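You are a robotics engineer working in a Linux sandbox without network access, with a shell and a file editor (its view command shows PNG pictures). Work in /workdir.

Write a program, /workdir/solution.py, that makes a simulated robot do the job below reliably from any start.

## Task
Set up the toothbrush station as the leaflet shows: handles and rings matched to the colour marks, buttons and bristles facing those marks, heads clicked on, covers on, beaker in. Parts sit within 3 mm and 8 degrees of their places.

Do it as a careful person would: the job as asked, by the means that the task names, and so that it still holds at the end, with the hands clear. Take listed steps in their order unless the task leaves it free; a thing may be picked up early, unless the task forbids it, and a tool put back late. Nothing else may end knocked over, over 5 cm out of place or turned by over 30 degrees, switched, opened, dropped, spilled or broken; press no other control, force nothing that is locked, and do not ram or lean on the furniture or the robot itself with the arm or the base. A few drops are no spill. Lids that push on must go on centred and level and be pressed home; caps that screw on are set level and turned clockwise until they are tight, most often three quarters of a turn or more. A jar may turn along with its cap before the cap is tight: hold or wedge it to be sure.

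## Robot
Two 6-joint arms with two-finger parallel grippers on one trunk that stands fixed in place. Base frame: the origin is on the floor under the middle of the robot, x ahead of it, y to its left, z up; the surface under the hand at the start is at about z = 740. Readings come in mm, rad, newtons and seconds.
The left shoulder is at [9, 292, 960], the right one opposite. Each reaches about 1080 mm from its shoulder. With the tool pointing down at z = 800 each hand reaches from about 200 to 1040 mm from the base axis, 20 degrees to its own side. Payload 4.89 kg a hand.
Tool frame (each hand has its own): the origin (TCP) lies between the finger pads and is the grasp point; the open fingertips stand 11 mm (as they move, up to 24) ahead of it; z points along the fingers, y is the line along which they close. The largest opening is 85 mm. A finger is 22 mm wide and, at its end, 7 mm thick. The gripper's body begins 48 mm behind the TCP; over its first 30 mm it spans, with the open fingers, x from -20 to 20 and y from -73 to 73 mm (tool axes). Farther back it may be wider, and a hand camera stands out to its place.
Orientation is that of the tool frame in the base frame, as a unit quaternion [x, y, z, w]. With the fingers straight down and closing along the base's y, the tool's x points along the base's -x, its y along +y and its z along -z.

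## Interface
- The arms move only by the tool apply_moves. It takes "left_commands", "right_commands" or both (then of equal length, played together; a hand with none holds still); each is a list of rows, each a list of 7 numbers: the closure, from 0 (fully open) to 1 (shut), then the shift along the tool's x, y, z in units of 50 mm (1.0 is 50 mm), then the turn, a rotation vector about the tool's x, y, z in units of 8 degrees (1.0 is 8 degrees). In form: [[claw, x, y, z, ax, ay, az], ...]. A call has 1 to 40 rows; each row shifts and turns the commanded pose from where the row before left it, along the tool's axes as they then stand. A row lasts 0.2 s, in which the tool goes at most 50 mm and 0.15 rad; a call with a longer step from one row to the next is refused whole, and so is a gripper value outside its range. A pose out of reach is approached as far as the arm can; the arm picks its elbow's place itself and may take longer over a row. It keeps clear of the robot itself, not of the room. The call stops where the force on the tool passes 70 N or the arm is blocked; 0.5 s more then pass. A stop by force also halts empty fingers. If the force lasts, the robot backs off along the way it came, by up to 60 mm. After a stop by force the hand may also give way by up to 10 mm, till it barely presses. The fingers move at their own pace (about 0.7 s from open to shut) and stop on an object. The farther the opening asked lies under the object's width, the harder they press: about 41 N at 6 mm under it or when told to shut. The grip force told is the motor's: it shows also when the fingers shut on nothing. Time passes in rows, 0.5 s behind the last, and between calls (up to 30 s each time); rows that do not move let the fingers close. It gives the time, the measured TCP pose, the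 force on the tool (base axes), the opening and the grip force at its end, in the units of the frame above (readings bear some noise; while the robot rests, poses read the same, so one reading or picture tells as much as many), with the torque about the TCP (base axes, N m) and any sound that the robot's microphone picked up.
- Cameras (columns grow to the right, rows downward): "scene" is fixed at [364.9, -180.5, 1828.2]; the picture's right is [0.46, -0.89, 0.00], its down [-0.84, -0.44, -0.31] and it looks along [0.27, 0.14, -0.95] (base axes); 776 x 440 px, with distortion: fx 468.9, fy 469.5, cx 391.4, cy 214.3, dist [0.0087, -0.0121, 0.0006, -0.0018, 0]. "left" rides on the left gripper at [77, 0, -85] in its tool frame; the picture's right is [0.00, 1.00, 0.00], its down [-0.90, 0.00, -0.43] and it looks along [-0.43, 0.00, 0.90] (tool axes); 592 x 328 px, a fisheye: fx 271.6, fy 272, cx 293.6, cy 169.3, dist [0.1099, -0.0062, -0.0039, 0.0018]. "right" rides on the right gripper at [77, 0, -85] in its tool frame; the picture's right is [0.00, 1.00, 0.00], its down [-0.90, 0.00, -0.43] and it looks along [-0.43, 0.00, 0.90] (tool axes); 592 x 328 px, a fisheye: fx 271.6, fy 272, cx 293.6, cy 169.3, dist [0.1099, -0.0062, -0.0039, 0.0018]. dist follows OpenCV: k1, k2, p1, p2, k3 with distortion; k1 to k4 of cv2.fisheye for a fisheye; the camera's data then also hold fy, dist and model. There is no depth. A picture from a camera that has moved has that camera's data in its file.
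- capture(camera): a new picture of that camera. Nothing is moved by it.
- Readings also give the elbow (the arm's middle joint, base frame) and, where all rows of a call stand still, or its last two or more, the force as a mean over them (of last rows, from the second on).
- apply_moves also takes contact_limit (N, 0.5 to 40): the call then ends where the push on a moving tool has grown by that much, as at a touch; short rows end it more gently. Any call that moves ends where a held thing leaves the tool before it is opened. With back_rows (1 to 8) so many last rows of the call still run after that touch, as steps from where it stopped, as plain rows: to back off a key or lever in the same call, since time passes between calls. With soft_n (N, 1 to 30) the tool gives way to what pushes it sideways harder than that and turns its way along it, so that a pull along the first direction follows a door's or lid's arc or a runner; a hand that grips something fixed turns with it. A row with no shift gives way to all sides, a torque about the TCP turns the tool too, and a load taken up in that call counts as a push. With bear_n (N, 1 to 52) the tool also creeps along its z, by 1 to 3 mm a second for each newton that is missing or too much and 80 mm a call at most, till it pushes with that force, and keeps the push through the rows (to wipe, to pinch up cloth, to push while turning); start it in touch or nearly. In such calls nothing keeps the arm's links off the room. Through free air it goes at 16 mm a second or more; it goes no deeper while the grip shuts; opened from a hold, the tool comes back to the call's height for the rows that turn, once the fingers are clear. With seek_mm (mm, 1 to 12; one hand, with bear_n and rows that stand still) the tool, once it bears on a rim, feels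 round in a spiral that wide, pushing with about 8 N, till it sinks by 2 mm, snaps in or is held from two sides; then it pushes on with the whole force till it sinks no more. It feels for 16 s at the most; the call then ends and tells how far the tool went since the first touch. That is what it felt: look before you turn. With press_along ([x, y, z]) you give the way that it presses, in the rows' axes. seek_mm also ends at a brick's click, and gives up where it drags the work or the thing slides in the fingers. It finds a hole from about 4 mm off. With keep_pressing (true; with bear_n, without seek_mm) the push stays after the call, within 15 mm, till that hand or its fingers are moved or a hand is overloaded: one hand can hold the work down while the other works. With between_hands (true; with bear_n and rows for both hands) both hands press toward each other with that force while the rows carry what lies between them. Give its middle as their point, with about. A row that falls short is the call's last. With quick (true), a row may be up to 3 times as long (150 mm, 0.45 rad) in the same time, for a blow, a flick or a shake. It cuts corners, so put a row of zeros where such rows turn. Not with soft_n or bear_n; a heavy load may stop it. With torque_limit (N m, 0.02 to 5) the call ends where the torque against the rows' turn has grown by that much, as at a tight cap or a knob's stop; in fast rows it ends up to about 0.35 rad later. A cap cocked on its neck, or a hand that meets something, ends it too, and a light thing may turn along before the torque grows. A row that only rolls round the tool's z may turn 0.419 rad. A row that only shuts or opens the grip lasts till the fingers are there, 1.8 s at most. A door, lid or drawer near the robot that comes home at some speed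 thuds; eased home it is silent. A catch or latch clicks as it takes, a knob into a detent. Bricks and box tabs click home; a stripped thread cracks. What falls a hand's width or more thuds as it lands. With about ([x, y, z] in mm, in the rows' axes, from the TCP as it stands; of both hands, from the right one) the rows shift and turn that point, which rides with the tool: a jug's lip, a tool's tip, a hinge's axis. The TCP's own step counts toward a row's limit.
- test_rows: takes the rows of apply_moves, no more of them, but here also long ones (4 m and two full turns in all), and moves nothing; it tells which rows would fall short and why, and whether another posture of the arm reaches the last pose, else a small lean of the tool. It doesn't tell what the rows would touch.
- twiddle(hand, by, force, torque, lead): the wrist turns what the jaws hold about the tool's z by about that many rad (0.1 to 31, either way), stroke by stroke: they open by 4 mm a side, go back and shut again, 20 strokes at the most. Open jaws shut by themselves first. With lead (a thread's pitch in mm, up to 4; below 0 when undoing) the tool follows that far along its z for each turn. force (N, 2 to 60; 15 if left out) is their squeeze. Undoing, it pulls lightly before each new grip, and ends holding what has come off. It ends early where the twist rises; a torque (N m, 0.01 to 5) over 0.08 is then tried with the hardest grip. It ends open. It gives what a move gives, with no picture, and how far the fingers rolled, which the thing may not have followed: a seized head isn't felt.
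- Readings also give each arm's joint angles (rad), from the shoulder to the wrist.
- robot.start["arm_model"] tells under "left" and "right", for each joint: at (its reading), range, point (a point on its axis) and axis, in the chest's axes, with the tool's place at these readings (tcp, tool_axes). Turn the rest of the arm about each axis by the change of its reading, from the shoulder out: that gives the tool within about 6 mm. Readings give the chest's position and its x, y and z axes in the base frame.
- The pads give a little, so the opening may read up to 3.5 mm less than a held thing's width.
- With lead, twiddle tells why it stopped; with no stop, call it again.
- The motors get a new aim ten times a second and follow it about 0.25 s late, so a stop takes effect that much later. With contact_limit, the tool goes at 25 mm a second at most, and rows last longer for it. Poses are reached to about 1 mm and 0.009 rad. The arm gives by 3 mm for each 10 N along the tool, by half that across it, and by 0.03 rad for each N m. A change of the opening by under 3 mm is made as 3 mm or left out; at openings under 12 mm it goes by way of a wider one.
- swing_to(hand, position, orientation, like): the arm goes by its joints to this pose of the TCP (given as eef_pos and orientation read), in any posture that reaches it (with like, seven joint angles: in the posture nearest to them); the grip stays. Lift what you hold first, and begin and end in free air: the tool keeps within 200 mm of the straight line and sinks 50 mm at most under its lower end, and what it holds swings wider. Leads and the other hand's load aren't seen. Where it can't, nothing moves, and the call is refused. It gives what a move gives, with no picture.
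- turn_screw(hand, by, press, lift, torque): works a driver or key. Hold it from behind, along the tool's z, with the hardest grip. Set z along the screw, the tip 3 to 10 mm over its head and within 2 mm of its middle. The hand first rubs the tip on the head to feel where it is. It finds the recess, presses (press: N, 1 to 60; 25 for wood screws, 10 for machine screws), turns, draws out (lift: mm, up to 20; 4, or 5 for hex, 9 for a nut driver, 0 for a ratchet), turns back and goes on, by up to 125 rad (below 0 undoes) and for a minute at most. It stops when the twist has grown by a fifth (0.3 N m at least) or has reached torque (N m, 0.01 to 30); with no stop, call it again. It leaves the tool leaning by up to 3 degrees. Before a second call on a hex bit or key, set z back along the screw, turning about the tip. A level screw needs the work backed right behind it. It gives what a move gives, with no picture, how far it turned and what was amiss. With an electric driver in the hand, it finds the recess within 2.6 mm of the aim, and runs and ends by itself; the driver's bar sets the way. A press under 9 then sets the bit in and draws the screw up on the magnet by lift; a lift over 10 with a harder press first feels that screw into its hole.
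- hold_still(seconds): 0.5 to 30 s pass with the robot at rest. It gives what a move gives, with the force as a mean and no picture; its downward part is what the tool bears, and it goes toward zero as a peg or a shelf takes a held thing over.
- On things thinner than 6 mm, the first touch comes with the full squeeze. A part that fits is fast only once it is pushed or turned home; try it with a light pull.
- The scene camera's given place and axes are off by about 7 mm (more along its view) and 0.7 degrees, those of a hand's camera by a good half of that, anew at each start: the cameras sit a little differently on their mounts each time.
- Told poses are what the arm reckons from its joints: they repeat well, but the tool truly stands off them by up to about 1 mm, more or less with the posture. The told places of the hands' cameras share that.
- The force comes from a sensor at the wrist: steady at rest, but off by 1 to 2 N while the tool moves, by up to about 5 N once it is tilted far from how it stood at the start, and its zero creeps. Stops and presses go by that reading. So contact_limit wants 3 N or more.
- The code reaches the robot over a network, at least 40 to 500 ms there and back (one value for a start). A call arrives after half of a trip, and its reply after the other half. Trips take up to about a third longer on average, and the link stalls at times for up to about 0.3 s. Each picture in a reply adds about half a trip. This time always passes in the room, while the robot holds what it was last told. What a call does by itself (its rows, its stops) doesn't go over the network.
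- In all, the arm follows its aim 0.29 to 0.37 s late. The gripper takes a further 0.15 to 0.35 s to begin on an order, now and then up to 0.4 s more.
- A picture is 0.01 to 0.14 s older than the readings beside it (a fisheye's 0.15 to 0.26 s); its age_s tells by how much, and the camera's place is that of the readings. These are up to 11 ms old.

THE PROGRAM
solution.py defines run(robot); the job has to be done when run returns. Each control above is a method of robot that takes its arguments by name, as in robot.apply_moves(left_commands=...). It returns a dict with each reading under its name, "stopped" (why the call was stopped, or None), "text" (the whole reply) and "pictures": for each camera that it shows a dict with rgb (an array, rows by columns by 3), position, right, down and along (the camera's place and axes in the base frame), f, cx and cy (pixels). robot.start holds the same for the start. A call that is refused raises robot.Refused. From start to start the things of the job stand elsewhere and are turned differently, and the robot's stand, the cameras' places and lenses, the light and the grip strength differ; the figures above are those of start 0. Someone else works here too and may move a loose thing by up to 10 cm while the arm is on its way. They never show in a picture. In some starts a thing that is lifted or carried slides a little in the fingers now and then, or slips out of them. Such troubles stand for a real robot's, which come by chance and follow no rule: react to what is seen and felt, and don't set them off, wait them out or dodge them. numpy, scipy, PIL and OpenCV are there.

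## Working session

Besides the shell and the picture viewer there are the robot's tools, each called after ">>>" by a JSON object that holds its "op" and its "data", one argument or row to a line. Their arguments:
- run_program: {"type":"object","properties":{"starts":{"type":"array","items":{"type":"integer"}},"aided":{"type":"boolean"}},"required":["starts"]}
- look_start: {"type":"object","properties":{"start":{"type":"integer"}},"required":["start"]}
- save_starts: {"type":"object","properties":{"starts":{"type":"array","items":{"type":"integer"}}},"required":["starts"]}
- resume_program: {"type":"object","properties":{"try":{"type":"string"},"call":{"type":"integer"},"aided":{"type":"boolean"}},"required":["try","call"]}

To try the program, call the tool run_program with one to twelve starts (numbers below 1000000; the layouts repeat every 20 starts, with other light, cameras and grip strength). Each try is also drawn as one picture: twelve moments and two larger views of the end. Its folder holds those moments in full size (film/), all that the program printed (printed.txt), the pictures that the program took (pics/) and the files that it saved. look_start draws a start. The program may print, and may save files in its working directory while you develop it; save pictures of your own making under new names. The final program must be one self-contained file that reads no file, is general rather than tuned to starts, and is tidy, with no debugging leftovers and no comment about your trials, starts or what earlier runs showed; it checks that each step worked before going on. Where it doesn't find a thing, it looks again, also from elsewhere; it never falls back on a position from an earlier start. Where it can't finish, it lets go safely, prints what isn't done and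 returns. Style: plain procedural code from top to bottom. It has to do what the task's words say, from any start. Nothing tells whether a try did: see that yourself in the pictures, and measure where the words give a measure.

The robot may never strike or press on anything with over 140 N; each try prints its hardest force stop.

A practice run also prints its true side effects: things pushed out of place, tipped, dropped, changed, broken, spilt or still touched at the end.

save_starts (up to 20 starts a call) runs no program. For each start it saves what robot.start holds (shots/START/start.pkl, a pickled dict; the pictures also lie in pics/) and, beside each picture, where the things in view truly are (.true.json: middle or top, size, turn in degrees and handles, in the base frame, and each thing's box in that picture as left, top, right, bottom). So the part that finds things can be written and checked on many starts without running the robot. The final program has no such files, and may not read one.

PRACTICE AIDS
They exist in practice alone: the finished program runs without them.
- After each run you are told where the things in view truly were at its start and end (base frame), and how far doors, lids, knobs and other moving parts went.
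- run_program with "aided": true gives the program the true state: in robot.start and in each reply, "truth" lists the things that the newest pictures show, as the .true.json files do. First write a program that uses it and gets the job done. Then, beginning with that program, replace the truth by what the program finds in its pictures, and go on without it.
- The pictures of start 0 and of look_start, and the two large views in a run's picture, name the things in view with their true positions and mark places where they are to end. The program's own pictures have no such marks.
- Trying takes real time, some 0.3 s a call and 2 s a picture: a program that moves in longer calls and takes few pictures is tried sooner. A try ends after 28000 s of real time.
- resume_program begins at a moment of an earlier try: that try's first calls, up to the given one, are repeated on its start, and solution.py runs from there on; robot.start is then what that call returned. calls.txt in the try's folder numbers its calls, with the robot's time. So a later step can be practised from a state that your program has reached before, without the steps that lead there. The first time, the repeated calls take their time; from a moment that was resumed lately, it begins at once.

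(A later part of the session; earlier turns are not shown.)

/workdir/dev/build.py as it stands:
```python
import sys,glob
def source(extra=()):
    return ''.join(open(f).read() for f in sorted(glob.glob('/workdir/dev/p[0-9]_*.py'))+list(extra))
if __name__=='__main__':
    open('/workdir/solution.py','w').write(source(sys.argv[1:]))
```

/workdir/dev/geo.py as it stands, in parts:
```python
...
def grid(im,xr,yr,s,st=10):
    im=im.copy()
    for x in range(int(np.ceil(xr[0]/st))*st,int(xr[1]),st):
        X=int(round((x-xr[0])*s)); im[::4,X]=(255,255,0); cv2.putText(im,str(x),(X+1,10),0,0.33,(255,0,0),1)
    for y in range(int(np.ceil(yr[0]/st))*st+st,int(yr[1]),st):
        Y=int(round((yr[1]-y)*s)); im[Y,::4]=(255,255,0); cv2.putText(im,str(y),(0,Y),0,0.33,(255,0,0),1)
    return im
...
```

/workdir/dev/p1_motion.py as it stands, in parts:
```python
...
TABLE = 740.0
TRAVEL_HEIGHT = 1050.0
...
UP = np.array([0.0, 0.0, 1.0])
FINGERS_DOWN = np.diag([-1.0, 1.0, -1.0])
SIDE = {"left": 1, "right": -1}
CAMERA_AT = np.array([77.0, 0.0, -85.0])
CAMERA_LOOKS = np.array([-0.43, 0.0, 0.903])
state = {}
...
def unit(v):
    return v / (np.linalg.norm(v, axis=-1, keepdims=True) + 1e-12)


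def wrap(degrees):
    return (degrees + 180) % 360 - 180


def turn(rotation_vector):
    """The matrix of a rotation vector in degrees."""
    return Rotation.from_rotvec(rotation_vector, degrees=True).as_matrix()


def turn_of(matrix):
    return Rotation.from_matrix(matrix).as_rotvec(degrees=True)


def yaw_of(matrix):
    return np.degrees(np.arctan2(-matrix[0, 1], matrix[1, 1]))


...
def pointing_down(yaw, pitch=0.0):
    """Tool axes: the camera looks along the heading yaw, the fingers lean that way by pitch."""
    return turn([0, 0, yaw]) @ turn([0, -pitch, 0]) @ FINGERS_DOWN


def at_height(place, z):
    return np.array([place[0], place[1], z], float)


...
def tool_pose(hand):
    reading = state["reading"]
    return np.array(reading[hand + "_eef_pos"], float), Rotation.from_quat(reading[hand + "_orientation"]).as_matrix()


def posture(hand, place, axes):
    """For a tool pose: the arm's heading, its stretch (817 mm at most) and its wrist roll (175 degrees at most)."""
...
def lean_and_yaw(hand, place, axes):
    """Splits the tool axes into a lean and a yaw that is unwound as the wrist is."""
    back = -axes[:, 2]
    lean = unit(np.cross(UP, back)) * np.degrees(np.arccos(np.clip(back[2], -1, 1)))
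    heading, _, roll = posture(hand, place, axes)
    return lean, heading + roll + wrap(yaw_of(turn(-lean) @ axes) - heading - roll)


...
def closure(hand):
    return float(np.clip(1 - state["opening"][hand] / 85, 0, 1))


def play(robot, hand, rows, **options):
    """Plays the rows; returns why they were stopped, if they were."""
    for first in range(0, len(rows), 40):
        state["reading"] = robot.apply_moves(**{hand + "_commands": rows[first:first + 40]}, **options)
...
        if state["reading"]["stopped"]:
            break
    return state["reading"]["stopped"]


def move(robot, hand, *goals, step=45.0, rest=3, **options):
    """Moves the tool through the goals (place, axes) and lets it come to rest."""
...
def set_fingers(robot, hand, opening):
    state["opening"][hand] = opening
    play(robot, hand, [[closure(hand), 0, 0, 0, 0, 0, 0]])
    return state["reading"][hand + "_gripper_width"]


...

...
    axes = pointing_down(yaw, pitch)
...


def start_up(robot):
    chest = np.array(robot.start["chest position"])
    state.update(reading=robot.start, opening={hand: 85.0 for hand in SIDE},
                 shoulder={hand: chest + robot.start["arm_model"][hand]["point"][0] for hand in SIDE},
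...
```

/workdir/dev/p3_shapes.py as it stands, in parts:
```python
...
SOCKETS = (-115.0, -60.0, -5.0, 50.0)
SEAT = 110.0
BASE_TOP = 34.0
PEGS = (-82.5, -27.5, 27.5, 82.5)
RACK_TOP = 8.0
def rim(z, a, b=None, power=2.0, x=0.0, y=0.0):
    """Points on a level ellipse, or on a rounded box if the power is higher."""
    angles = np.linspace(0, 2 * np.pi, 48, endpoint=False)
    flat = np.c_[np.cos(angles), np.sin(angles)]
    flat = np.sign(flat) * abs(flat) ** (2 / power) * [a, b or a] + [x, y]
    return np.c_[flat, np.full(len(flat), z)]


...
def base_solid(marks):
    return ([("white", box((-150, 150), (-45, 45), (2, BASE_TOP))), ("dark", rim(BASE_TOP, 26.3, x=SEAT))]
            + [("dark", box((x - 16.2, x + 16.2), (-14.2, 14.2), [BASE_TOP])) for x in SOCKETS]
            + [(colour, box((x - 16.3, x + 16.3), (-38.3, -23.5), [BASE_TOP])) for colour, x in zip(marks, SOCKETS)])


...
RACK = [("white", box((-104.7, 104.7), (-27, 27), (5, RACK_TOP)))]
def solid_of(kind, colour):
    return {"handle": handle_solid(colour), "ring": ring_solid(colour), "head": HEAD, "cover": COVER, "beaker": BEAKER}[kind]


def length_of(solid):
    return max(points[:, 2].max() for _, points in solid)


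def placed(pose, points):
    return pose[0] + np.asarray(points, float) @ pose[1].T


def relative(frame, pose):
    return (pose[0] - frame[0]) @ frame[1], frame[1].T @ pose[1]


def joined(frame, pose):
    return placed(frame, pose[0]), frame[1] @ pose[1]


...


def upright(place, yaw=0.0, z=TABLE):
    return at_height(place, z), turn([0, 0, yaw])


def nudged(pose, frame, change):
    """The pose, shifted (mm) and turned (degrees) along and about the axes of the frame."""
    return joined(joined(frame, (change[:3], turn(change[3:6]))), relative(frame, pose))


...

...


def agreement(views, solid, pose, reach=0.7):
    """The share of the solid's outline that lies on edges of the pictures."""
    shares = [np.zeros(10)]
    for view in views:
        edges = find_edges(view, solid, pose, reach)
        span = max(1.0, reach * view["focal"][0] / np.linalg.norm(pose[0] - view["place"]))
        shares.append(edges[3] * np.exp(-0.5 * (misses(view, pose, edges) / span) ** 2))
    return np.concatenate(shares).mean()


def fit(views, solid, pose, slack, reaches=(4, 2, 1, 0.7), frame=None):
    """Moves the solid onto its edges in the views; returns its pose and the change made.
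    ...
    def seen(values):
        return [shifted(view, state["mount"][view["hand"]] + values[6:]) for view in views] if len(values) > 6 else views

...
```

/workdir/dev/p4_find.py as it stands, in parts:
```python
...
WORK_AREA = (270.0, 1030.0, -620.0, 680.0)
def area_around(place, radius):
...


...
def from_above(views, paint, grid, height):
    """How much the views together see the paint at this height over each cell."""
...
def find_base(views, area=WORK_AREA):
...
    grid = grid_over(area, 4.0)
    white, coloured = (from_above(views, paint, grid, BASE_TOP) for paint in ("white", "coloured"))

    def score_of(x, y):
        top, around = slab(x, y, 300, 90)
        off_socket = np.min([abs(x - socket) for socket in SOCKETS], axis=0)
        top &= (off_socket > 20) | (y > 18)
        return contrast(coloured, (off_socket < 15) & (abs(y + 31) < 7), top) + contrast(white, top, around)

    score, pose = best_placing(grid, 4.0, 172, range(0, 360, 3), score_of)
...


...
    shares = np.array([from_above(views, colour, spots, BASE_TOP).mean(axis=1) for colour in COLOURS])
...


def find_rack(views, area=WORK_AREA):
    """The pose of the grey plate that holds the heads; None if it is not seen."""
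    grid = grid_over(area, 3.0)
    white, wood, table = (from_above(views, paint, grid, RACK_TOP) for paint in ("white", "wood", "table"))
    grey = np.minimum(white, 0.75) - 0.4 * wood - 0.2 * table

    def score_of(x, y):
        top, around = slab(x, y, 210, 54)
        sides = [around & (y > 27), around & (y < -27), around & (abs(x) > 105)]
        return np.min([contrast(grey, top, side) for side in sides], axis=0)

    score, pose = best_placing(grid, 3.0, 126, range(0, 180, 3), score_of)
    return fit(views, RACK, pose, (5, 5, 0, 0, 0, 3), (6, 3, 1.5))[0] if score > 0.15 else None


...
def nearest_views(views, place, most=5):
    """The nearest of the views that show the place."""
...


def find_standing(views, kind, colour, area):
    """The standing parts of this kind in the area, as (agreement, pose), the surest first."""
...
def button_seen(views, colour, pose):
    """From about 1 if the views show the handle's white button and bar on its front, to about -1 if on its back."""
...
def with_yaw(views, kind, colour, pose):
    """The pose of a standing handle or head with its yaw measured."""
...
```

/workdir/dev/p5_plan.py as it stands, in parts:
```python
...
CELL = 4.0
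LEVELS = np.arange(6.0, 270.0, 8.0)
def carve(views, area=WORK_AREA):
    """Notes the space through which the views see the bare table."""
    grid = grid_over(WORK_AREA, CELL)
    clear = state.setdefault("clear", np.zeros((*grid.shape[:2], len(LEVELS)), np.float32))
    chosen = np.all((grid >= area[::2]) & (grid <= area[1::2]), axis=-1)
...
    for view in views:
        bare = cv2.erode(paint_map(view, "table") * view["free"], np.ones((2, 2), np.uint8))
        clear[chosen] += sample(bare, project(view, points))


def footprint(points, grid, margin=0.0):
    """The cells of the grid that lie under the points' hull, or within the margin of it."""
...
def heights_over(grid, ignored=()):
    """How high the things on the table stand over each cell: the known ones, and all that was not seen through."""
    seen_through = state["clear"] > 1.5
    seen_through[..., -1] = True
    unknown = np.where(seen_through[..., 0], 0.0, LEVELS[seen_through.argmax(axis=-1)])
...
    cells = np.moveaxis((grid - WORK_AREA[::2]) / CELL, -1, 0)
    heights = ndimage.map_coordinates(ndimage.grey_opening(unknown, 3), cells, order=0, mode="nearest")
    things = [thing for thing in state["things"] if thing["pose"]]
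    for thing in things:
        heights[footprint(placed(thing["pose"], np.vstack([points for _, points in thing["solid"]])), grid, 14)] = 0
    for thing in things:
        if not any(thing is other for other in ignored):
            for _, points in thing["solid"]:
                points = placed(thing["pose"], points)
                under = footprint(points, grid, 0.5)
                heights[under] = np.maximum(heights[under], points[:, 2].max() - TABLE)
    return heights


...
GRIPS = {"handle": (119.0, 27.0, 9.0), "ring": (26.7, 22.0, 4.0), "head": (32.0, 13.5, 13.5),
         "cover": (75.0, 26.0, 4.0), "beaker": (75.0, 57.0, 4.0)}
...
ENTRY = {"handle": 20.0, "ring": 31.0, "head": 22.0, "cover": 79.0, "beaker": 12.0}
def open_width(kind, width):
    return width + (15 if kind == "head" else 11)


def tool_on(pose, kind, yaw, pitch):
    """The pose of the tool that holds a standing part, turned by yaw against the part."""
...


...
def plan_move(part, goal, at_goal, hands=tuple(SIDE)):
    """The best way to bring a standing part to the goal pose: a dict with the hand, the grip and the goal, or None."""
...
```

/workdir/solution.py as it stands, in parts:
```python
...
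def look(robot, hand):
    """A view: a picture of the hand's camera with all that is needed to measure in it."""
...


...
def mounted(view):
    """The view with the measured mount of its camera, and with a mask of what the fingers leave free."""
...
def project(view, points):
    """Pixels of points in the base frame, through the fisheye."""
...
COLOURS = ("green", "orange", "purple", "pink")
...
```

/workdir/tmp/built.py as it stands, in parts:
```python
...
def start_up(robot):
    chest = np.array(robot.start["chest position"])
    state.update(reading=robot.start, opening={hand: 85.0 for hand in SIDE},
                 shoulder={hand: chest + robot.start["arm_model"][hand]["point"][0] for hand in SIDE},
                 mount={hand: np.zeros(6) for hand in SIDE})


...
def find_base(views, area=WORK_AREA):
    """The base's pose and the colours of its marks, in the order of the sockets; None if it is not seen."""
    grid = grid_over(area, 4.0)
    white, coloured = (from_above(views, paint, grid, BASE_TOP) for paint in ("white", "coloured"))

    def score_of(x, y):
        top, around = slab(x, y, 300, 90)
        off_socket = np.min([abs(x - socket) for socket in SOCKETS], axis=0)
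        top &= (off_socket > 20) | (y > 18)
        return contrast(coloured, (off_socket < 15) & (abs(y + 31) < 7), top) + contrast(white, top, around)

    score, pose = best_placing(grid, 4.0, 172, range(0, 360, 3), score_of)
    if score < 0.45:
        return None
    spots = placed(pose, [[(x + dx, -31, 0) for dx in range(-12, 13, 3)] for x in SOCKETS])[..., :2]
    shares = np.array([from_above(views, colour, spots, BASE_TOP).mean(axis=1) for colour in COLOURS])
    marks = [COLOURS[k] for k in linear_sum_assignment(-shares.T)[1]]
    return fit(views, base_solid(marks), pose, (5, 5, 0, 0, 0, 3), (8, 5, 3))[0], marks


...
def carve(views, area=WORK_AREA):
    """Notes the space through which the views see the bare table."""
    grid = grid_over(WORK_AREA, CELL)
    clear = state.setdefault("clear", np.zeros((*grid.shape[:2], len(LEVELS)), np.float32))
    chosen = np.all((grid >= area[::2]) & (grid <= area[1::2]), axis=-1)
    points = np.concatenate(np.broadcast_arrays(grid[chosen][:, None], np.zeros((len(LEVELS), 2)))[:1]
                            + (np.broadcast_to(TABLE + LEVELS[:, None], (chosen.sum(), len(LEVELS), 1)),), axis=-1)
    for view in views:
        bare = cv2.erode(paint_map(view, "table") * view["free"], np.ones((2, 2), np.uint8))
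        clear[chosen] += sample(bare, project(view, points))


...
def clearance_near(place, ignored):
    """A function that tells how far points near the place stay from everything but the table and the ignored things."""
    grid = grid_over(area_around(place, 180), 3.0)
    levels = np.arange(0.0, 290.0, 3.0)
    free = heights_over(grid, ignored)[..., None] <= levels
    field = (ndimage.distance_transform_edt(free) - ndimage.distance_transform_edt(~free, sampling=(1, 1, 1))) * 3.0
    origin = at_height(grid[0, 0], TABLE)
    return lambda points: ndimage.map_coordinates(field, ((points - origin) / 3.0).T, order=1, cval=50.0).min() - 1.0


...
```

View /workdir/tmp/m.png

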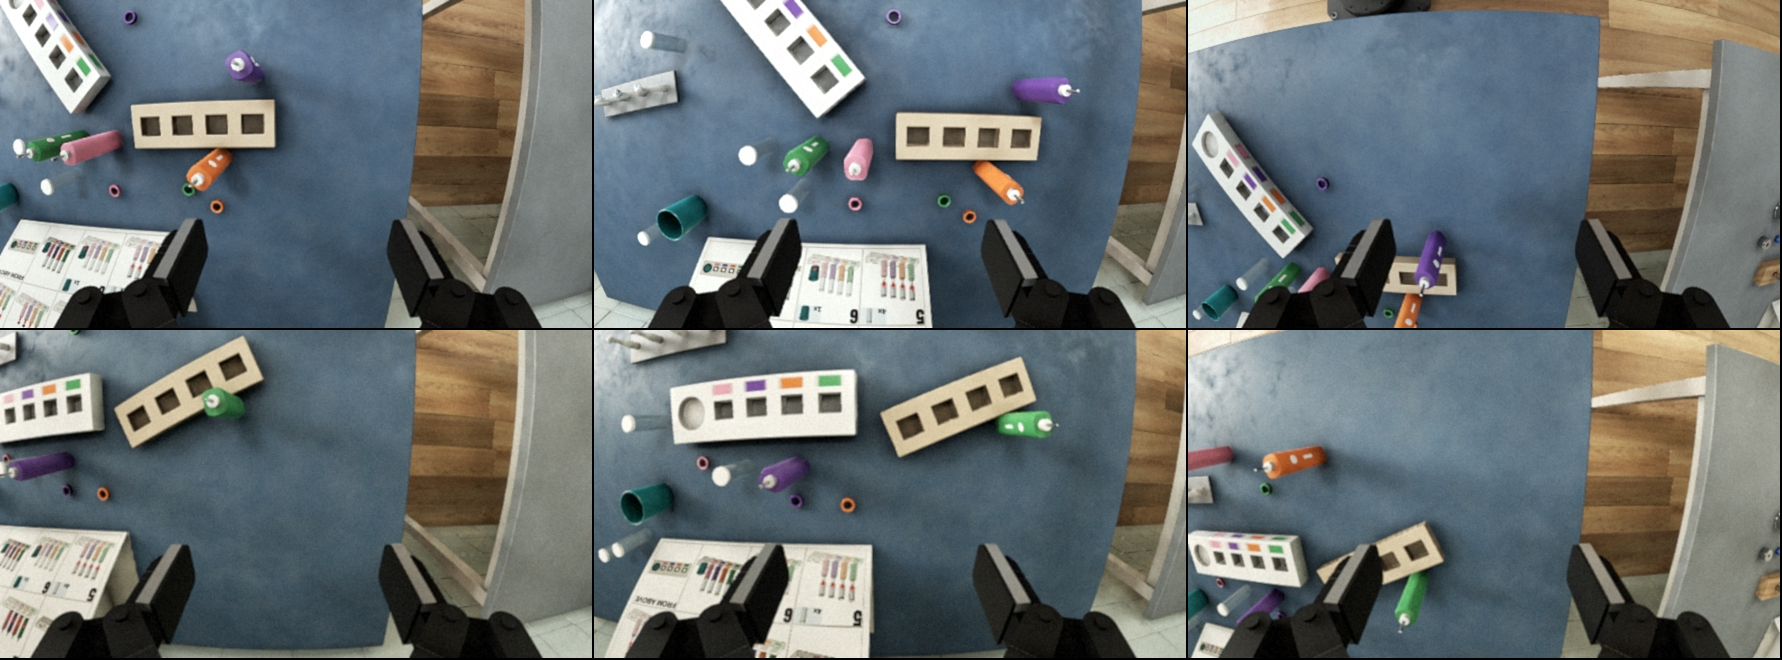

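```bash
cd /workdir && python3 - <<'E'
s=open('dev/p5_plan.py').read()
a=s.index("    points = np.concatenate(np.broadcast_arrays"); b=s.index("    for view in views:\n        bare")
s=s[:a]+'''    points = np.stack(np.broadcast_arrays(grid[chosen, :1], grid[chosen, 1:], TABLE + LEVELS), axis=-1)
'''+s[b:]
s=s.replace('''    cells = np.moveaxis((grid - WORK_AREA[::2]) / CELL, -1, 0)
''','''    for row in range(1, len(unknown)):  # The leaflet leans back from its foot.
        unknown[row] = np.minimum(unknown[row], np.maximum(unknown[row - 1], 30) + 3.5 * CELL)
    cells = np.moveaxis((grid - WORK_AREA[::2]) / CELL, -1, 0)
''').replace("(~free, sampling=(1, 1, 1))","(~free)")
open('dev/p5_plan.py','w').write(s)
s=open('dev/p3_shapes.py').read()
s=s.replace('''def upright(''','''def inverse(pose):
    return relative(pose, (np.zeros(3), np.eye(3)))


def upright(''')
s=s.replace('''def agreement(views''','''def without(view, solid, pose):
    """The view with the solid masked out."""
    free = view["free"].copy()
    for _, points in solid:
        cv2.fillConvexPoly(free, cv2.convexHull(project(view, placed(pose, points)).round().astype(np.int32)), 0)
    return dict(view, free=np.minimum(view["free"], cv2.erode(free, np.ones((5, 5), np.uint8))))


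def agreement(views''')
open('dev/p3_shapes.py','w').write(s)
s=open('dev/p1_motion.py').read()
a=s.index('def viewing_pose'); b=s.index('def start_up')
s=s[:a]+'''def viewing_pose(target, height, yaw, pitch):
    """The tool pose at this height from which the camera looks at the target."""
    axes = pointing_down(yaw, pitch)
    line, camera = axes @ CAMERA_LOOKS, axes @ CAMERA_AT
    place = target + line * (height + camera[2] - target[2]) / line[2] - camera
    return np.clip(place, [340, -600, 0], [940, 650, height]), axes


'''+s[b:]
s=s.replace("mount={hand: np.zeros(6) for hand in SIDE})","mount={hand: np.zeros(6) for hand in SIDE}, parked=set(), things=[], held=None)")
s=s.replace('''        if state["reading"]["stopped"]:
            break''','''        state["snapped"] = state.get("snapped") or "snap" in str(state["reading"].get("heard"))
        if state["reading"]["stopped"]:
            break''')
open('dev/p1_motion.py','w').write(s)
E
cat > dev/p6_look.py <<'E'


# ---------------------------------------------------------------- getting about

def rise(robot, hand, height, **options):
    place, axes = tool_pose(hand)
    return move(robot, hand, (at_height(place, height), axes), **options)


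def park(robot, hand):
    if hand not in state["parked"]:
        if tool_pose(hand)[0][2] < LOOK_HEIGHT - 5:
            rise(robot, hand, TRAVEL_HEIGHT, rest=0)
        move(robot, hand, (np.array([470.0, 530.0 * SIDE[hand], 1080.0]), pointing_down(0)), rest=0)
        state["parked"].add(hand)


def travel(robot, hand, place, axes, hanging=0.0):
    """Brings the tool to a pose from above, with the other arm out of the way. What it holds hangs that far down."""
    park(robot, "left" if hand == "right" else "right")
    state["parked"].discard(hand)
    here, turned = tool_pose(hand)
    height = TRAVEL_HEIGHT if hanging else LOOK_HEIGHT
    goals = [(at_height(here, height), turned)] if here[2] < height - 5 else []
    if hanging:
        way = np.linspace(here, place, 40)[:, None, :2] + rim(0, 35)[::4, :2]
        if heights_over(way, [state["held"]]).max() > TRAVEL_HEIGHT - hanging - 12 - TABLE:
            nearer = min(here[0], place[0], 700.0)
            goals += [(np.array([nearer, here[1], height]), turned), (np.array([nearer, place[1], height]), axes)]
    if place[2] < height:
        goals.append((at_height(place, height), axes))
    return move(robot, hand, *goals, (place, axes), step=35.0 if hanging else 45.0)


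def look_around(robot, hand, target, turns=(-55, 0, 55), pitch=8, height=LOOK_HEIGHT):
    """Views of the target from several sides."""
    heading = posture(hand, target, FINGERS_DOWN)[0]
    poses = [viewing_pose(target, height, heading + yaw, pitch) for yaw in turns]
    if abs(lean_and_yaw(hand, *tool_pose(hand))[1] - heading - turns[-1]) < abs(lean_and_yaw(hand, *tool_pose(hand))[1] - heading - turns[0]):
        poses.reverse()
    views = []
    for pose in poses:
        travel(robot, hand, *pose)
        views.append(look(robot, hand))
    return views


def nearer_hand(place):
    return "left" if place[1] > 0 else "right"


# ---------------------------------------------------------------- keeping track of the things

WANTED = ([("handle", colour) for colour in COLOURS] + [("ring", colour) for colour in COLOURS]
          + [("head", None)] * 4 + [("cover", None)] * 4 + [("beaker", None)])
SURE = {"handle": 0.28, "ring": 0.33, "head": 0.22, "cover": 0.36, "beaker": 0.3}


def new_thing(kind, colour, solid, pose=None):
    state["things"].append({"kind": kind, "colour": colour, "solid": solid, "pose": pose, "slot": None})
    return state["things"][-1]


def middle_of(thing):
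    return placed(thing["pose"], [0, 0, length_of(thing["solid"]) / 2])


def is_taken(place, thing):
    """Whether another known thing stands at the place."""
    for other in state["things"]:
        if other is not thing and other["pose"] and not (other["kind"] == "rack" and thing["kind"] == "head"):
            points = placed(other["pose"], np.vstack([points for _, points in other["solid"]]))
            if footprint(points, place[None, :2], 4)[0]:
                return True
    return False


def search(thing, views, area):
    """Looks for a part in the area; notes its pose if it is found."""
    kind, colour = thing["kind"], thing["colour"]
    if kind == "head":
        pegs = [joined(state["rack"]["pose"], upright((x, 0), 0, RACK_TOP)) for x in PEGS] if state["rack"]["pose"] else []
        found = [(1.0, pose) for pose in pegs if nearest_views(views, pose[0])]
    else:
        found = find_standing(views, kind, colour, area)
    for share, pose in found:
        if share > SURE[kind] and not is_taken(pose[0], thing):
            near = nearest_views(views, pose[0] + UP * length_of(thing["solid"]) / 2, 4)
            thing["pose"] = with_yaw(near, kind, colour, pose)
            return True
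    return False


def follow(thing, views):
    """Checks that a loose part is where it was, or finds it nearby."""
    near = nearest_views(views, middle_of(thing))
    if len(near) < 2:
        return False
    pose = fit(near, thing["solid"], thing["pose"], (3, 3, 0, 0, 0, 0), (3, 1.5, 1))[0]
    if agreement(near, thing["solid"], pose, 1.2) > SURE[thing["kind"]]:
        thing["pose"] = pose
        return True
    return thing["kind"] != "head" and search(thing, views, area_around(pose[0], 130))


def follow_fixture(fixture, views):
    """Checks that the base or the rack is where it was, or finds it nearby; what stands in it goes along."""
    old = fixture["pose"]
    pose = fit(views, fixture["solid"], old, (3, 3, 0.5, 0, 0, 1), (3, 1.5, 1))[0]
    if agreement(views, fixture["solid"], pose, 1.2) < 0.3:
        finder = find_rack if fixture["kind"] == "rack" else find_base
        pose = finder(views, area_around(old[0], 280))
        if pose is None or agreement(views, fixture["solid"], pose, 1.5) < 0.3:
            return False
        if fixture["kind"] == "rack" and abs(wrap(yaw_of(pose[1]) - yaw_of(old[1]))) > 90:
            pose = pose[0], pose[1] @ turn([0, 0, 180])
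    outline = placed(old, fixture["solid"][0][1])
    for thing in state["things"]:
        if thing["pose"] and thing is not fixture and footprint(outline, thing["pose"][0][None, :2])[0]:
            thing["pose"] = joined(pose, relative(old, thing["pose"]))
    fixture["pose"] = pose
    return True


def survey_views(robot):
    views = []
    for hand in ("right", "left"):
        for x, y in ((480, 140), (480, 490), (650, 380), (650, 40), (800, 130), (800, 430)):
            travel(robot, hand, np.array([x, y * SIDE[hand] + 20, 1065.0]), pointing_down(0, -10))
            views.append(look(robot, hand))
    return views


def calibrate(robot, hand, views):
    """Measures how the hand's camera sits on its mount, from views of the base from all round."""
    base = state["base"]
    target = placed(base["pose"], UP * BASE_TOP)
    more = []
    for yaw, pitch in ((-140, -10), (-70, 15), (0, 28), (70, 15), (140, -10)):
        more += look_around(robot, hand, target, [yaw], pitch, 1020.0)
    own = [view for view in views if view["hand"] == hand] + more
    base["pose"], change = fit(own, base["solid"], base["pose"], (5, 5, 1, 0, 0, 3, 5, 5, 5, 1, 1, 1), (12, 8, 5, 3, 2, 1, 1))
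    state["mount"][hand] = state["mount"][hand] + change[6:]
    return more


def survey(robot):
    """Finds the base, calibrates both cameras on it, and finds all the parts and obstacles."""
    views = survey_views(robot)
    pose = find_base(views)
    if pose is None:
        return False
    state["marks"] = read_marks(views, pose)
    state["base"] = new_thing("base", None, base_solid(state["marks"]), pose)
    for hand in ("left", "right"):
        views += calibrate(robot, hand, views)
    views = [mounted(view) for view in views]
    carve(views)
    state["rack"] = new_thing("rack", None, RACK, find_rack(views[:12]))
    for kind, colour in WANTED:
        search(new_thing(kind, colour, solid_of(kind, colour)), views[:12], WORK_AREA)
    return True


def check_up_on(robot, hand, part):
    """Looks at a loose part from several sides, and at all that stands around it."""
    target = middle_of(part)
    views = look_around(robot, hand, target)
    carve(views, area_around(target, 180))
    if part["kind"] == "head":
        follow_fixture(state["rack"], views)
    for thing in state["things"]:
        if thing is not part and thing["kind"] in SURE and thing["pose"] and thing["slot"] is None:
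            if np.linalg.norm(middle_of(thing) - target) < 170:
                follow(thing, views)
    if not follow(part, views):
        return []
    part["pose"] = with_yaw(views, part["kind"], part["colour"], part["pose"])
    return views
E
cat > dev/p7_work.py <<'E'


# ---------------------------------------------------------------- picking up

def slack_of(kind, shift, yaw):
    return shift, shift, 0.3, 0, 0, yaw if kind in ("handle", "head") else 0


def pick_up(robot, part, plan, views):
    """Goes down to a standing part, looking at it on the way, and grips it. Returns its pose in the tool frame."""
    hand, kind, solid = plan["hand"], part["kind"], part["solid"]
    over_top = length_of(solid) - GRIPS[kind][0] + 24
    close_views = []
    set_fingers(robot, hand, open_width(kind, plan["width"]))
    for lift in (over_top + 55, over_top + 10, 0):
        place, axes = tool_on(part["pose"], kind, plan["yaw"], plan["pitch"])
        if not close_views:
            stopped = travel(robot, hand, place + UP * lift, axes)
        else:
            above = at_height(place, tool_pose(hand)[0][2]), axes
            stopped = move(robot, hand, above, (place + UP * lift, axes), step=5.0, contact_limit=4)
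        close_views.append(look(robot, hand))
        pose = fit(close_views[-2:] + views * (len(close_views) == 1), solid, part["pose"], slack_of(kind, 2, 5), (2.5, 1.2, 0.7))[0]
        if stopped or agreement(close_views[-1:], solid, pose, 1.0) < 0.2:
            return None
        part["pose"] = pose
    place, axes = tool_on(part["pose"], kind, plan["yaw"], plan["pitch"])
    shift, twist = relative(tool_pose(hand), (place, axes))
    if np.linalg.norm(shift) > 1.3 or np.linalg.norm(turn_of(twist)) > 1.5:
        move(robot, hand, (place, axes), step=2.0, contact_limit=4)
    width = set_fingers(robot, hand, plan["width"] - GRIPS[kind][2])
    if abs(width - plan["width"]) > 2.2:
        return None
    place, axes = relative(tool_pose(hand), part["pose"])
    state["held"], part["pose"] = part, None
    return place * [1, 0, 1], axes


def is_holding(hand, plan):
    return state["reading"][hand + "_gripper_width"] > plan["width"] - 2.5


def measure_held(view, part, held):
    """The pose of the held part in the tool frame, as the view shows it; it may have slid or swung in the fingers."""
    tool, solid = view["tool"], part["solid"]
    yaw = 2 if part["kind"] in ("handle", "head") else 0
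    pads = joined(tool, (UP * 12, np.eye(3)))
    known = joined(tool, held)
    best = fit([view], solid, known, (0.5, 0.5, 0.3, 0.3, 0.7, yaw), (1.5, 0.8, 0.6), pads)[0]
    to_beat = agreement([view], solid, best, 0.5) * 1.1 + 0.02
    for slide, swing in ((0, 0), (4, 0), (9, 0), (-4, 0), (0, 5), (0, -5), (0, 12), (0, -12)):
        start = nudged(known, pads, np.array([0, 0, slide, 0, swing, 0.0]))
        pose = fit([view], solid, start, (3, 0.5, 5, 0.5, 6, yaw), (4, 2, 1, 0.6), pads)[0]
        share = agreement([view], solid, pose, 0.5)
        if share > to_beat:
            best, to_beat = pose, share
    return relative(tool, best)


# ---------------------------------------------------------------- putting in place

# For each kind: how high its foot ends over the handle's foot (the beaker's: over the table), and how high
# over that it may still be once its fit guides it.
FITS = {"handle": (0.0, 13.0), "ring": (118.0, 5.5), "head": (127.0, 18.0), "cover": (118.0, 11.0), "beaker": (22.0, 7.5)}
SEARCH = np.array([(0, 0), (0, 0), (1, 0), (-1, 0), (0, 1), (0, -1), (1, 1), (-1, -1), (1, -1), (-1, 1), (2, 0), (-2, 0),
                   (0, 2), (0, -2), (2, 1.5), (-2, -1.5), (2, -1.5), (-2, 1.5)], float)


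def stack_of(slot):
    return [thing for thing in state["things"] if thing["slot"] == slot]


def place_for(kind, slot):
    """The pose in which a part is to end, by the base alone."""
    spot = (SEAT, 0, FITS[kind][0]) if kind == "beaker" else (SOCKETS[slot], 0, 14 + FITS[kind][0])
    return joined(state["base"]["pose"], (np.array(spot), np.eye(3)))


def measure_goal(views, kind, slot):
    """The pose in which a part is to end, from close views of what takes it."""
    base = state["base"]
    near = [(paint, points) for paint, points in base["solid"]]
    base["pose"] = fit(views, near, base["pose"], (2, 2, 0.3, 0, 0, 0.5), (2, 1, 0.7))[0]
    goal = place_for(kind, slot)
    if kind in ("handle", "beaker"):
        return goal
    foot = place_for("handle", slot)
    solid = [(paint, points + UP * FITS[thing["kind"]][0]) for thing in stack_of(slot) for paint, points in thing["solid"][:3]]
    solid[0] = solid[0][0], np.maximum(solid[0][1], [-99, -99, 30])
    foot = fit(views, solid, foot, (0.5, 0.5, 0.3, 0.5, 0.5, 1), (2, 1, 0.6))[0]
    return at_height(placed(foot, UP * (140 if kind == "head" else 125)), goal[0][2]), goal[1]


def tool_for(goal, held, lift, shift=(0.0, 0.0)):
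    """The tool pose that holds the part so high over the goal, shifted along and across the fingers."""
    place, axes = joined(goal, inverse(held))
    across = unit(axes[:, 1] * [1, 1, 0])
    return place + UP * lift + np.cross(UP, across) * shift[0] + across * shift[1], axes


def height_over(goal, hand, held):
    return placed(tool_pose(hand), held[0])[2] - goal[0][2]


def bring_over(robot, part, plan, slot, held):
    """Carries the part to just over its place. Returns that place and the part's pose in the hand, both measured there."""
    hand, kind = plan["hand"], part["kind"]
    spin = turn([0, 0, plan["last yaw"] - plan["yaw"]])
    rise(robot, hand, tool_pose(hand)[0][2] + 30, step=8.0, rest=0)
    views = []
    for lift, shift in ((None, -20), (ENTRY[kind] + 28, -20), (ENTRY[kind] + 6, 0)):
        if not is_holding(hand, plan):
            return None
        goal = place_for(kind, slot) if len(views) < 2 else measure_goal(views[1:], kind, slot)
        place, axes = tool_for((goal[0], goal[1] @ spin), held, lift or 0, (shift, 0))
        if lift is None:
            travel(robot, hand, at_height(place, TRAVEL_HEIGHT + 10), axes, hanging=held[0][2])
        else:
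            move(robot, hand, (place, axes), step=15.0)
        if not is_holding(hand, plan):
            return None
        view = look(robot, hand)
        held = measure_held(view, part, held)
        views.append(without(view, part["solid"], joined(view["tool"], held)))
        if lift is None and not follow_fixture(state["base"], views):
            return None
    goal = measure_goal(views[1:], kind, slot)
    return (goal[0], goal[1] @ spin), held


def lower_into_place(robot, part, plan, goal, held):
    """Lowers the part gently, a little further aside each time it meets a rim, until its fit guides it."""
    hand, kind = plan["hand"], part["kind"]
    for shift in SEARCH * (1.5 if kind in ("ring", "beaker") else 1.0):
        height = height_over(goal, hand, held)
        move(robot, hand, tool_for(goal, held, height, shift), step=2.0)
        if kind == "cover":
            bristles = goal[0] - state["base"]["pose"][1][:, 1] * 1.5, goal[1]
            stopped = move(robot, hand, tool_for(bristles, held, height, shift), tool_for(bristles, held, 62, shift),
                           tool_for(goal, held, 45, shift), step=2.5, contact_limit=4, rest=0)
            stopped = stopped or move(robot, hand, tool_for(goal, held, 14), step=5.0, contact_limit=4)
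        if kind != "cover" or not stopped:
            move(robot, hand, tool_for(goal, held, -1.5, shift * (kind != "cover")), step=1.5, contact_limit=4)
        if not is_holding(hand, plan):
            return None
        held = measure_held(look(robot, hand), part, held)
        if height_over(goal, hand, held) < FITS[kind][1]:
            return held
        rise(robot, hand, tool_pose(hand)[0][2] + 4, step=4.0)
    return None


def click_home(robot, plan, goal, held):
    """Pushes a head down its shaft until it snaps."""
    hand = plan["hand"]
    state["snapped"] = False
    for force in (30, 38):
        down = (-UP @ tool_pose(hand)[1]).tolist()
        play(robot, hand, [[closure(hand), 0, 0, 0, 0, 0, 0]] * 10, bear_n=force, press_along=down)
        if state["snapped"]:
            return True
    return False


def measure_placed(views, part, goal):
    """The pose of a part that was let go at the goal, or a little over it."""
    yaw = 3 if part["kind"] in ("handle", "head") else 0
    solid = part["solid"]
    poses = [fit(views, solid, (goal[0] + UP * lift, goal[1]), (1.5, 1.5, 2, 1, 1, yaw), (3, 1.5, 0.7))[0] for lift in (0, 4.5, 9)]
    shares = [agreement(views, solid, pose) for pose in poses]
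    return poses[int(np.argmax(shares))], max(shares)


def settle_cover(robot, part, plan, goal):
    """A cover that rests on the ring is shifted a little and let go again, until it drops over the ring."""
    hand = plan["hand"]
    for shift in SEARCH[1:] * 0.6:
        pose, _ = measure_placed([look(robot, hand)], part, goal)
        if pose[0][2] < goal[0][2] + 3:
            return
        set_fingers(robot, hand, plan["width"] - GRIPS["cover"][2])
        place, axes = tool_pose(hand)
        aim = tool_for(goal, relative((place, axes), (at_height(place, pose[0][2]), goal[1])), 0, shift)[0]
        move(robot, hand, (place + UP * 1.5, axes), (at_height(aim, place[2] + 1.5), axes), step=1.5)
        rise(robot, hand, place[2] - 9, step=1.5, contact_limit=3)
        set_fingers(robot, hand, open_width("cover", plan["width"]))


def install(robot, part, slot, plan):
    """Brings one part to its place; tells whether it sits there."""
    hand, kind = plan["hand"], part["kind"]
    views = check_up_on(robot, hand, part)
    if not views:
        part["pose"] = None
        return False
    plan = plan_move(part, place_for(kind, slot), stack_of(slot), [hand])
    held = plan and pick_up(robot, part, plan, views)
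    if not held:
        if plan:
            set_fingers(robot, hand, open_width(kind, plan["width"]))
        return False
    measured = bring_over(robot, part, plan, slot, held)
    held = measured and lower_into_place(robot, part, plan, *measured)
    if not held:
        raise RuntimeError("the %s did not go in" % kind)
    goal = measured[0]
    clicked = kind != "head" or click_home(robot, plan, goal, held)
    set_fingers(robot, hand, open_width(kind, plan["width"]))
    state["held"] = None
    if kind == "cover":
        settle_cover(robot, part, plan, goal)
    views = [look(robot, hand)]
    rise(robot, hand, tool_pose(hand)[0][2] + length_of(part["solid"]) - GRIPS[kind][0] + 45, step=15.0)
    views.append(look(robot, hand))
    part["pose"], share = measure_placed(views, part, goal)
    part["slot"] = slot
    return clicked and share > 0.2 and abs(part["pose"][0][2] - goal[0][2]) < 3


def next_job(kind):
    """Of the loose parts of this kind and the places open for them: the easiest part for the hardest place."""
    order = list(FITS)
    jobs = []
    for slot in [len(SOCKETS)] if kind == "beaker" else range(len(SOCKETS)):
        if len(stack_of(slot)) == (0 if kind == "beaker" else order.index(kind)):
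            parts = [thing for thing in state["things"] if thing["kind"] == kind and thing["pose"] and thing["slot"] is None
                     and (thing["colour"] is None or thing["colour"] == state["marks"][slot])]
            plans = [(plan_move(part, place_for(kind, slot), stack_of(slot)), part, slot) for part in parts]
            plans = [entry for entry in plans if entry[0]]
            if plans:
                jobs.append(max(plans, key=lambda entry: entry[0]["merit"]))
    if not jobs:
        return None
    return (max if kind in ("handle", "ring") else min)(jobs, key=lambda entry: entry[0]["merit"])


def run(robot):
    start_up(robot)
    survey(robot)
    for kind in FITS:
        for _ in range(8):
            job = next_job(kind)
            if job is None:
                break
            plan, part, slot = job
            install(robot, part, slot, plan)
    for hand in SIDE:
        park(robot, hand)
E
python3 - <<'E'
s=open('/workdir/dev/p4_find.py').read()
s=s.replace('''"""The base's pose and the colours of its marks, in the order of the sockets; None if it is not seen."""''','''"""The base's pose; None if it is not seen."""''')
a=s.index("    if score < 0.45:"); b=s.index("def find_rack")
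s=s[:a]+'''    return fit(views, base_solid([]), pose, (5, 5, 0, 0, 0, 3), (8, 5, 3))[0] if score > 0.45 else None


def read_marks(views, base):
    """The colours of the base's marks, in the order of the sockets."""
    spots = placed(base, [[(x + dx, -31, 0) for dx in range(-12, 13, 3)] for x in SOCKETS])[..., :2]
    shares = np.array([from_above(views, colour, spots, BASE_TOP).mean(axis=1) for colour in COLOURS])
    return [COLOURS[k] for k in linear_sum_assignment(-shares.T)[1]]


'''+s[b:]
open('/workdir/dev/p4_find.py','w').write(s)
E
sed -i 's/^TRAVEL_HEIGHT = 1050.0/TRAVEL_HEIGHT = 1050.0\nLOOK_HEIGHT = 1015.0/' dev/p1_motion.py
cat > dev/dbg1.py <<'E'


# ---- dev logging (not part of the final program)
import pickle, time, traceback
LOG=[]; _f=open('out.txt','w'); CTX={'tag':'','truth':[],'calls':0}
np.set_printoptions(precision=1,suppress=True,linewidth=200)
def P(*a):
    _f.write(' '.join(('%.2f'%x if isinstance(x,(float,np.floating)) else str(x)) for x in a)+'\n'); _f.flush()
def nm(p): return p['kind']+(' '+p['colour'] if p['colour'] else '')
def vs_truth(part,pose,truth=None):
    if not pose: return 'None'
    k=part['kind']; c=placed(pose,[0,-0.9 if k=='head' else 0,{'handle':74.5,'ring':4.5,'head':35,'cover':42,'beaker':41,'base':17}.get(k,0)])
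    L=[t for t in (truth or CTX['truth'] or []) if ' '+k in t['name'] and (not part['colour'] or part['colour'] in t['name'])]
    if not L: return ''
    t=min(L,key=lambda t:np.linalg.norm(t['centre']-c)); d=c-t['centre']
    if np.linalg.norm(d)>30 and k=='head': return ''
    return 'err%s'%d+(' yaw%+.0f'%wrap(yaw_of(pose[1])-t['yaw']) if k in('handle','head','base') else '')+(' truetilt%d'%t['tilt'] if t['tilt']>1 else '')
class Spy:
    def __init__(s,r): s.r=r; s.start=r.start; s.Refused=r.Refused
    def capture(s,**k):
        c=s.r.capture(**k); CTX['calls']+=1; CTX['truth']=c.get('truth'); h=k['camera']
        pic=dict(c['pictures'][h]); pic['rgb']=cv2.imencode('.png',pic['rgb'])[1]
        LOG.append(dict(hand=h,tag=CTX['tag'],tool=tool_pose(h),pic=pic,truth=c.get('truth'),width=state['reading'][h+'_gripper_width'],call=CTX['calls'])); return c
    def apply_moves(s,**k):
        r=s.r.apply_moves(**k); CTX['calls']+=1; h='left' if 'left_commands' in k else 'right'
        if (r['stopped'] and 'as much as was asked' not in r['stopped']) or r.get('heard'): P('      !! call',CTX['calls'],'t',r['clock'],CTX['tag'],np.array(r[h+'_eef_pos']),'F',np.array(r[h+'_ft_force']),'w',r[h+'_gripper_width'],(r['stopped'] or '')[:110],r.get('heard',''))
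        return r
def spy(name,after=None,before=None):
    if name not in globals(): return
    f=globals()[name]
    def g(*a,**k):
        old=CTX['tag']; CTX['tag']=name if name not in('measure_held','measure_goal','measure_placed') else old
        if before: before(*a,**k)
        r=f(*a,**k)
        if after: after(r,*a,**k)
        CTX['tag']=old; return r
    globals()[name]=g
def _held(r,view,part,held):
    LOG[-1].update(held=r,before=held,part=nm(part))
    d=relative(held,r) ; P('    held #%d'%(len(LOG)-1),r[0],'moved',(r[0]-held[0]),turn_of(r[1]@held[1].T),'ag',agreement([view],part['solid'],joined(view['tool'],r),.5),vs_truth(part,joined(view['tool'],r)))
def _survey(r,robot):
    P('survey',r,'mount',state['mount']); TT=[t for l in LOG for t in l['truth'] or []]
    if TT: P('  ','; '.join(nm(t)+' '+vs_truth(t,t['pose'],TT) for t in state['things']))
    else: P('  missing',[nm(t) for t in state['things'] if not t['pose']])
def _inst(robot,part,slot,plan):
    P('== install',nm(part),'slot',slot,'call',CTX['calls'],'t',state['reading']['clock'],part['pose'][0],{k:(round(float(v),1) if isinstance(v,float) else v) for k,v in plan.items()})
    SNAP.append((CTX['calls'],pickle.dumps({k:(np.float16(v) if k=='clear' else v) for k,v in state.items() if k!='reading'}) if KEEP else None))
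SNAP=[]; KEEP=False
spy('survey',_survey)
spy('install',lambda r,*a:P('   ->',r),_inst)
spy('check_up_on',lambda r,robot,hand,part:P('  check #%d'%(len(LOG)-1),len(r),vs_truth(part,part['pose']),'ag',agreement(r,part['solid'],part['pose'],1.2),'button %.1f'%button_seen(r,part['colour'],part['pose']) if part['kind']=='handle' else ''))
spy('pick_up',lambda r,robot,part,plan,*a:P('  pick #%d'%(len(LOG)-1),r and r[0],'w',state['reading'][plan['hand']+'_gripper_width'],state['reading'][plan['hand']+'_gripper_force'],r and vs_truth(part,joined(tool_pose(plan['hand']),r)),{k:plan[k] for k in('yaw','last yaw','pitch')},'clear',plan['clearance']))
spy('measure_held',_held)
spy('bring_over')
spy('measure_goal',lambda r,views,kind,slot:P('    goal',r[0],'vs base',relative(place_for(kind,slot),r)[0],'base',vs_truth(state['base'],state['base']['pose'])))
spy('lower_into_place',lambda r,robot,part,plan,goal,held:P('  lowered',r and height_over(goal,plan['hand'],r)))
spy('click_home',lambda r,robot,plan,goal,held:P('  click',r,'F',state['reading'][plan['hand']+'_ft_force'][2],'h',height_over(goal,plan['hand'],held)))
spy('settle_cover')
spy('measure_placed',lambda r,views,part,goal:P('  placed #%d'%(len(LOG)-1),relative(goal,r[0])[0],turn_of(relative(goal,r[0])[1]),'ag',r[1],vs_truth(part,r[0])))
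_run=run
def run(robot):
    t0=time.time()
    try: _run(Spy(robot))
    except Exception: P(traceback.format_exc())
    P('end t',state['reading']['clock'],'calls',CTX['calls'],'real',time.time()-t0,'cpu',time.process_time())
    pickle.dump(dict(log=LOG,mount=state['mount']),open('log.pkl','wb'))
E
python3 dev/build.py dev/dbg1.py && python3 -m pyflakes solution.py 2>&1 | head; python3 -c "import ast;ast.parse(open('/workdir/solution.py').read())"
```

```text
python3.13: No module named pyflakes
```

>>> {"op": "run_program", "data": {
  "starts": [0],
  "aided": true
}}

```text
start 0: the program ran to its end; ended at 1017 s after 519 calls; force stops 0; side effects: tb cover2 is still touched; picture: runs/017_start0/film.png
truly, at the start (base frame, mm): charging base middle [552.0, -123.0, 757.0], turned -37.0 degrees; green brush handle middle [609.0, 42.0, 814.0], turned 41.0 degrees; green ring middle [526.0, 142.0, 744.0], turned -73.0 degrees; clear brush cover middle [760.0, -373.0, 782.0], turned -142.0 degrees; orange brush handle middle [695.0, 406.0, 814.0], turned -121.0 degrees; orange ring middle [606.0, 449.0, 744.0], turned 129.0 degrees; clear brush cover middle [729.0, -421.0, 782.0], turned -94.0 degrees; purple brush handle middle [538.0, 92.0, 814.0], turned -80.0 degrees; purple ring middle [666.0, 52.0, 744.0], turned -85.0 degrees; clear brush cover middle [750.0, -154.0, 782.0], turned -67.0 degrees; pink brush handle middle [842.0, -69.0, 814.0], turned -14.0 degrees; pink ring middle [767.0, 167.0, 744.0], turned 62.0 degrees; clear brush cover middle [823.0, -432.0, 782.0], turned 92.0 degrees; teal rinse beaker middle [751.0, -258.0, 781.0], turned 98.0 degrees; brush head middle [642.0, -307.0, 783.0], turned -69.0 degrees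; brush head middle [638.0, -361.0, 783.0], turned -134.0 degrees
truly, at the end (base frame, mm): charging base middle [552.0, -123.0, 757.0], turned -37.0 degrees; green brush handle middle [460.0, -53.0, 828.0], turned -39.0 degrees; green ring middle [460.0, -53.0, 876.0], turned -107.0 degrees; clear brush cover middle [760.0, -373.0, 782.0], turned -142.0 degrees; orange brush handle middle [504.0, -86.0, 828.0], turned -31.0 degrees; orange ring middle [504.0, -87.0, 876.0], turned 93.0 degrees; clear brush cover middle [729.0, -421.0, 782.0], turned -94.0 degrees; purple brush handle middle [547.0, -119.0, 828.0], turned -35.0 degrees; purple ring middle [547.0, -120.0, 876.0], turned -118.0 degrees; clear brush cover middle [519.0, -85.0, 915.0], turned -125.0 degrees; pink brush handle middle [591.0, -153.0, 828.0], turned -39.0 degrees; pink ring middle [591.0, -153.0, 876.0], turned 30.0 degrees; clear brush cover middle [823.0, -432.0, 782.0], turned 92.0 degrees; teal rinse beaker middle [751.0, -258.0, 781.0], turned 98.0 degrees; brush head middle [276.0, -15.0, 747.0], turned 66.0 degrees; brush head middle [639.0, -361.0, 783.0], turned -134.0 degrees
```

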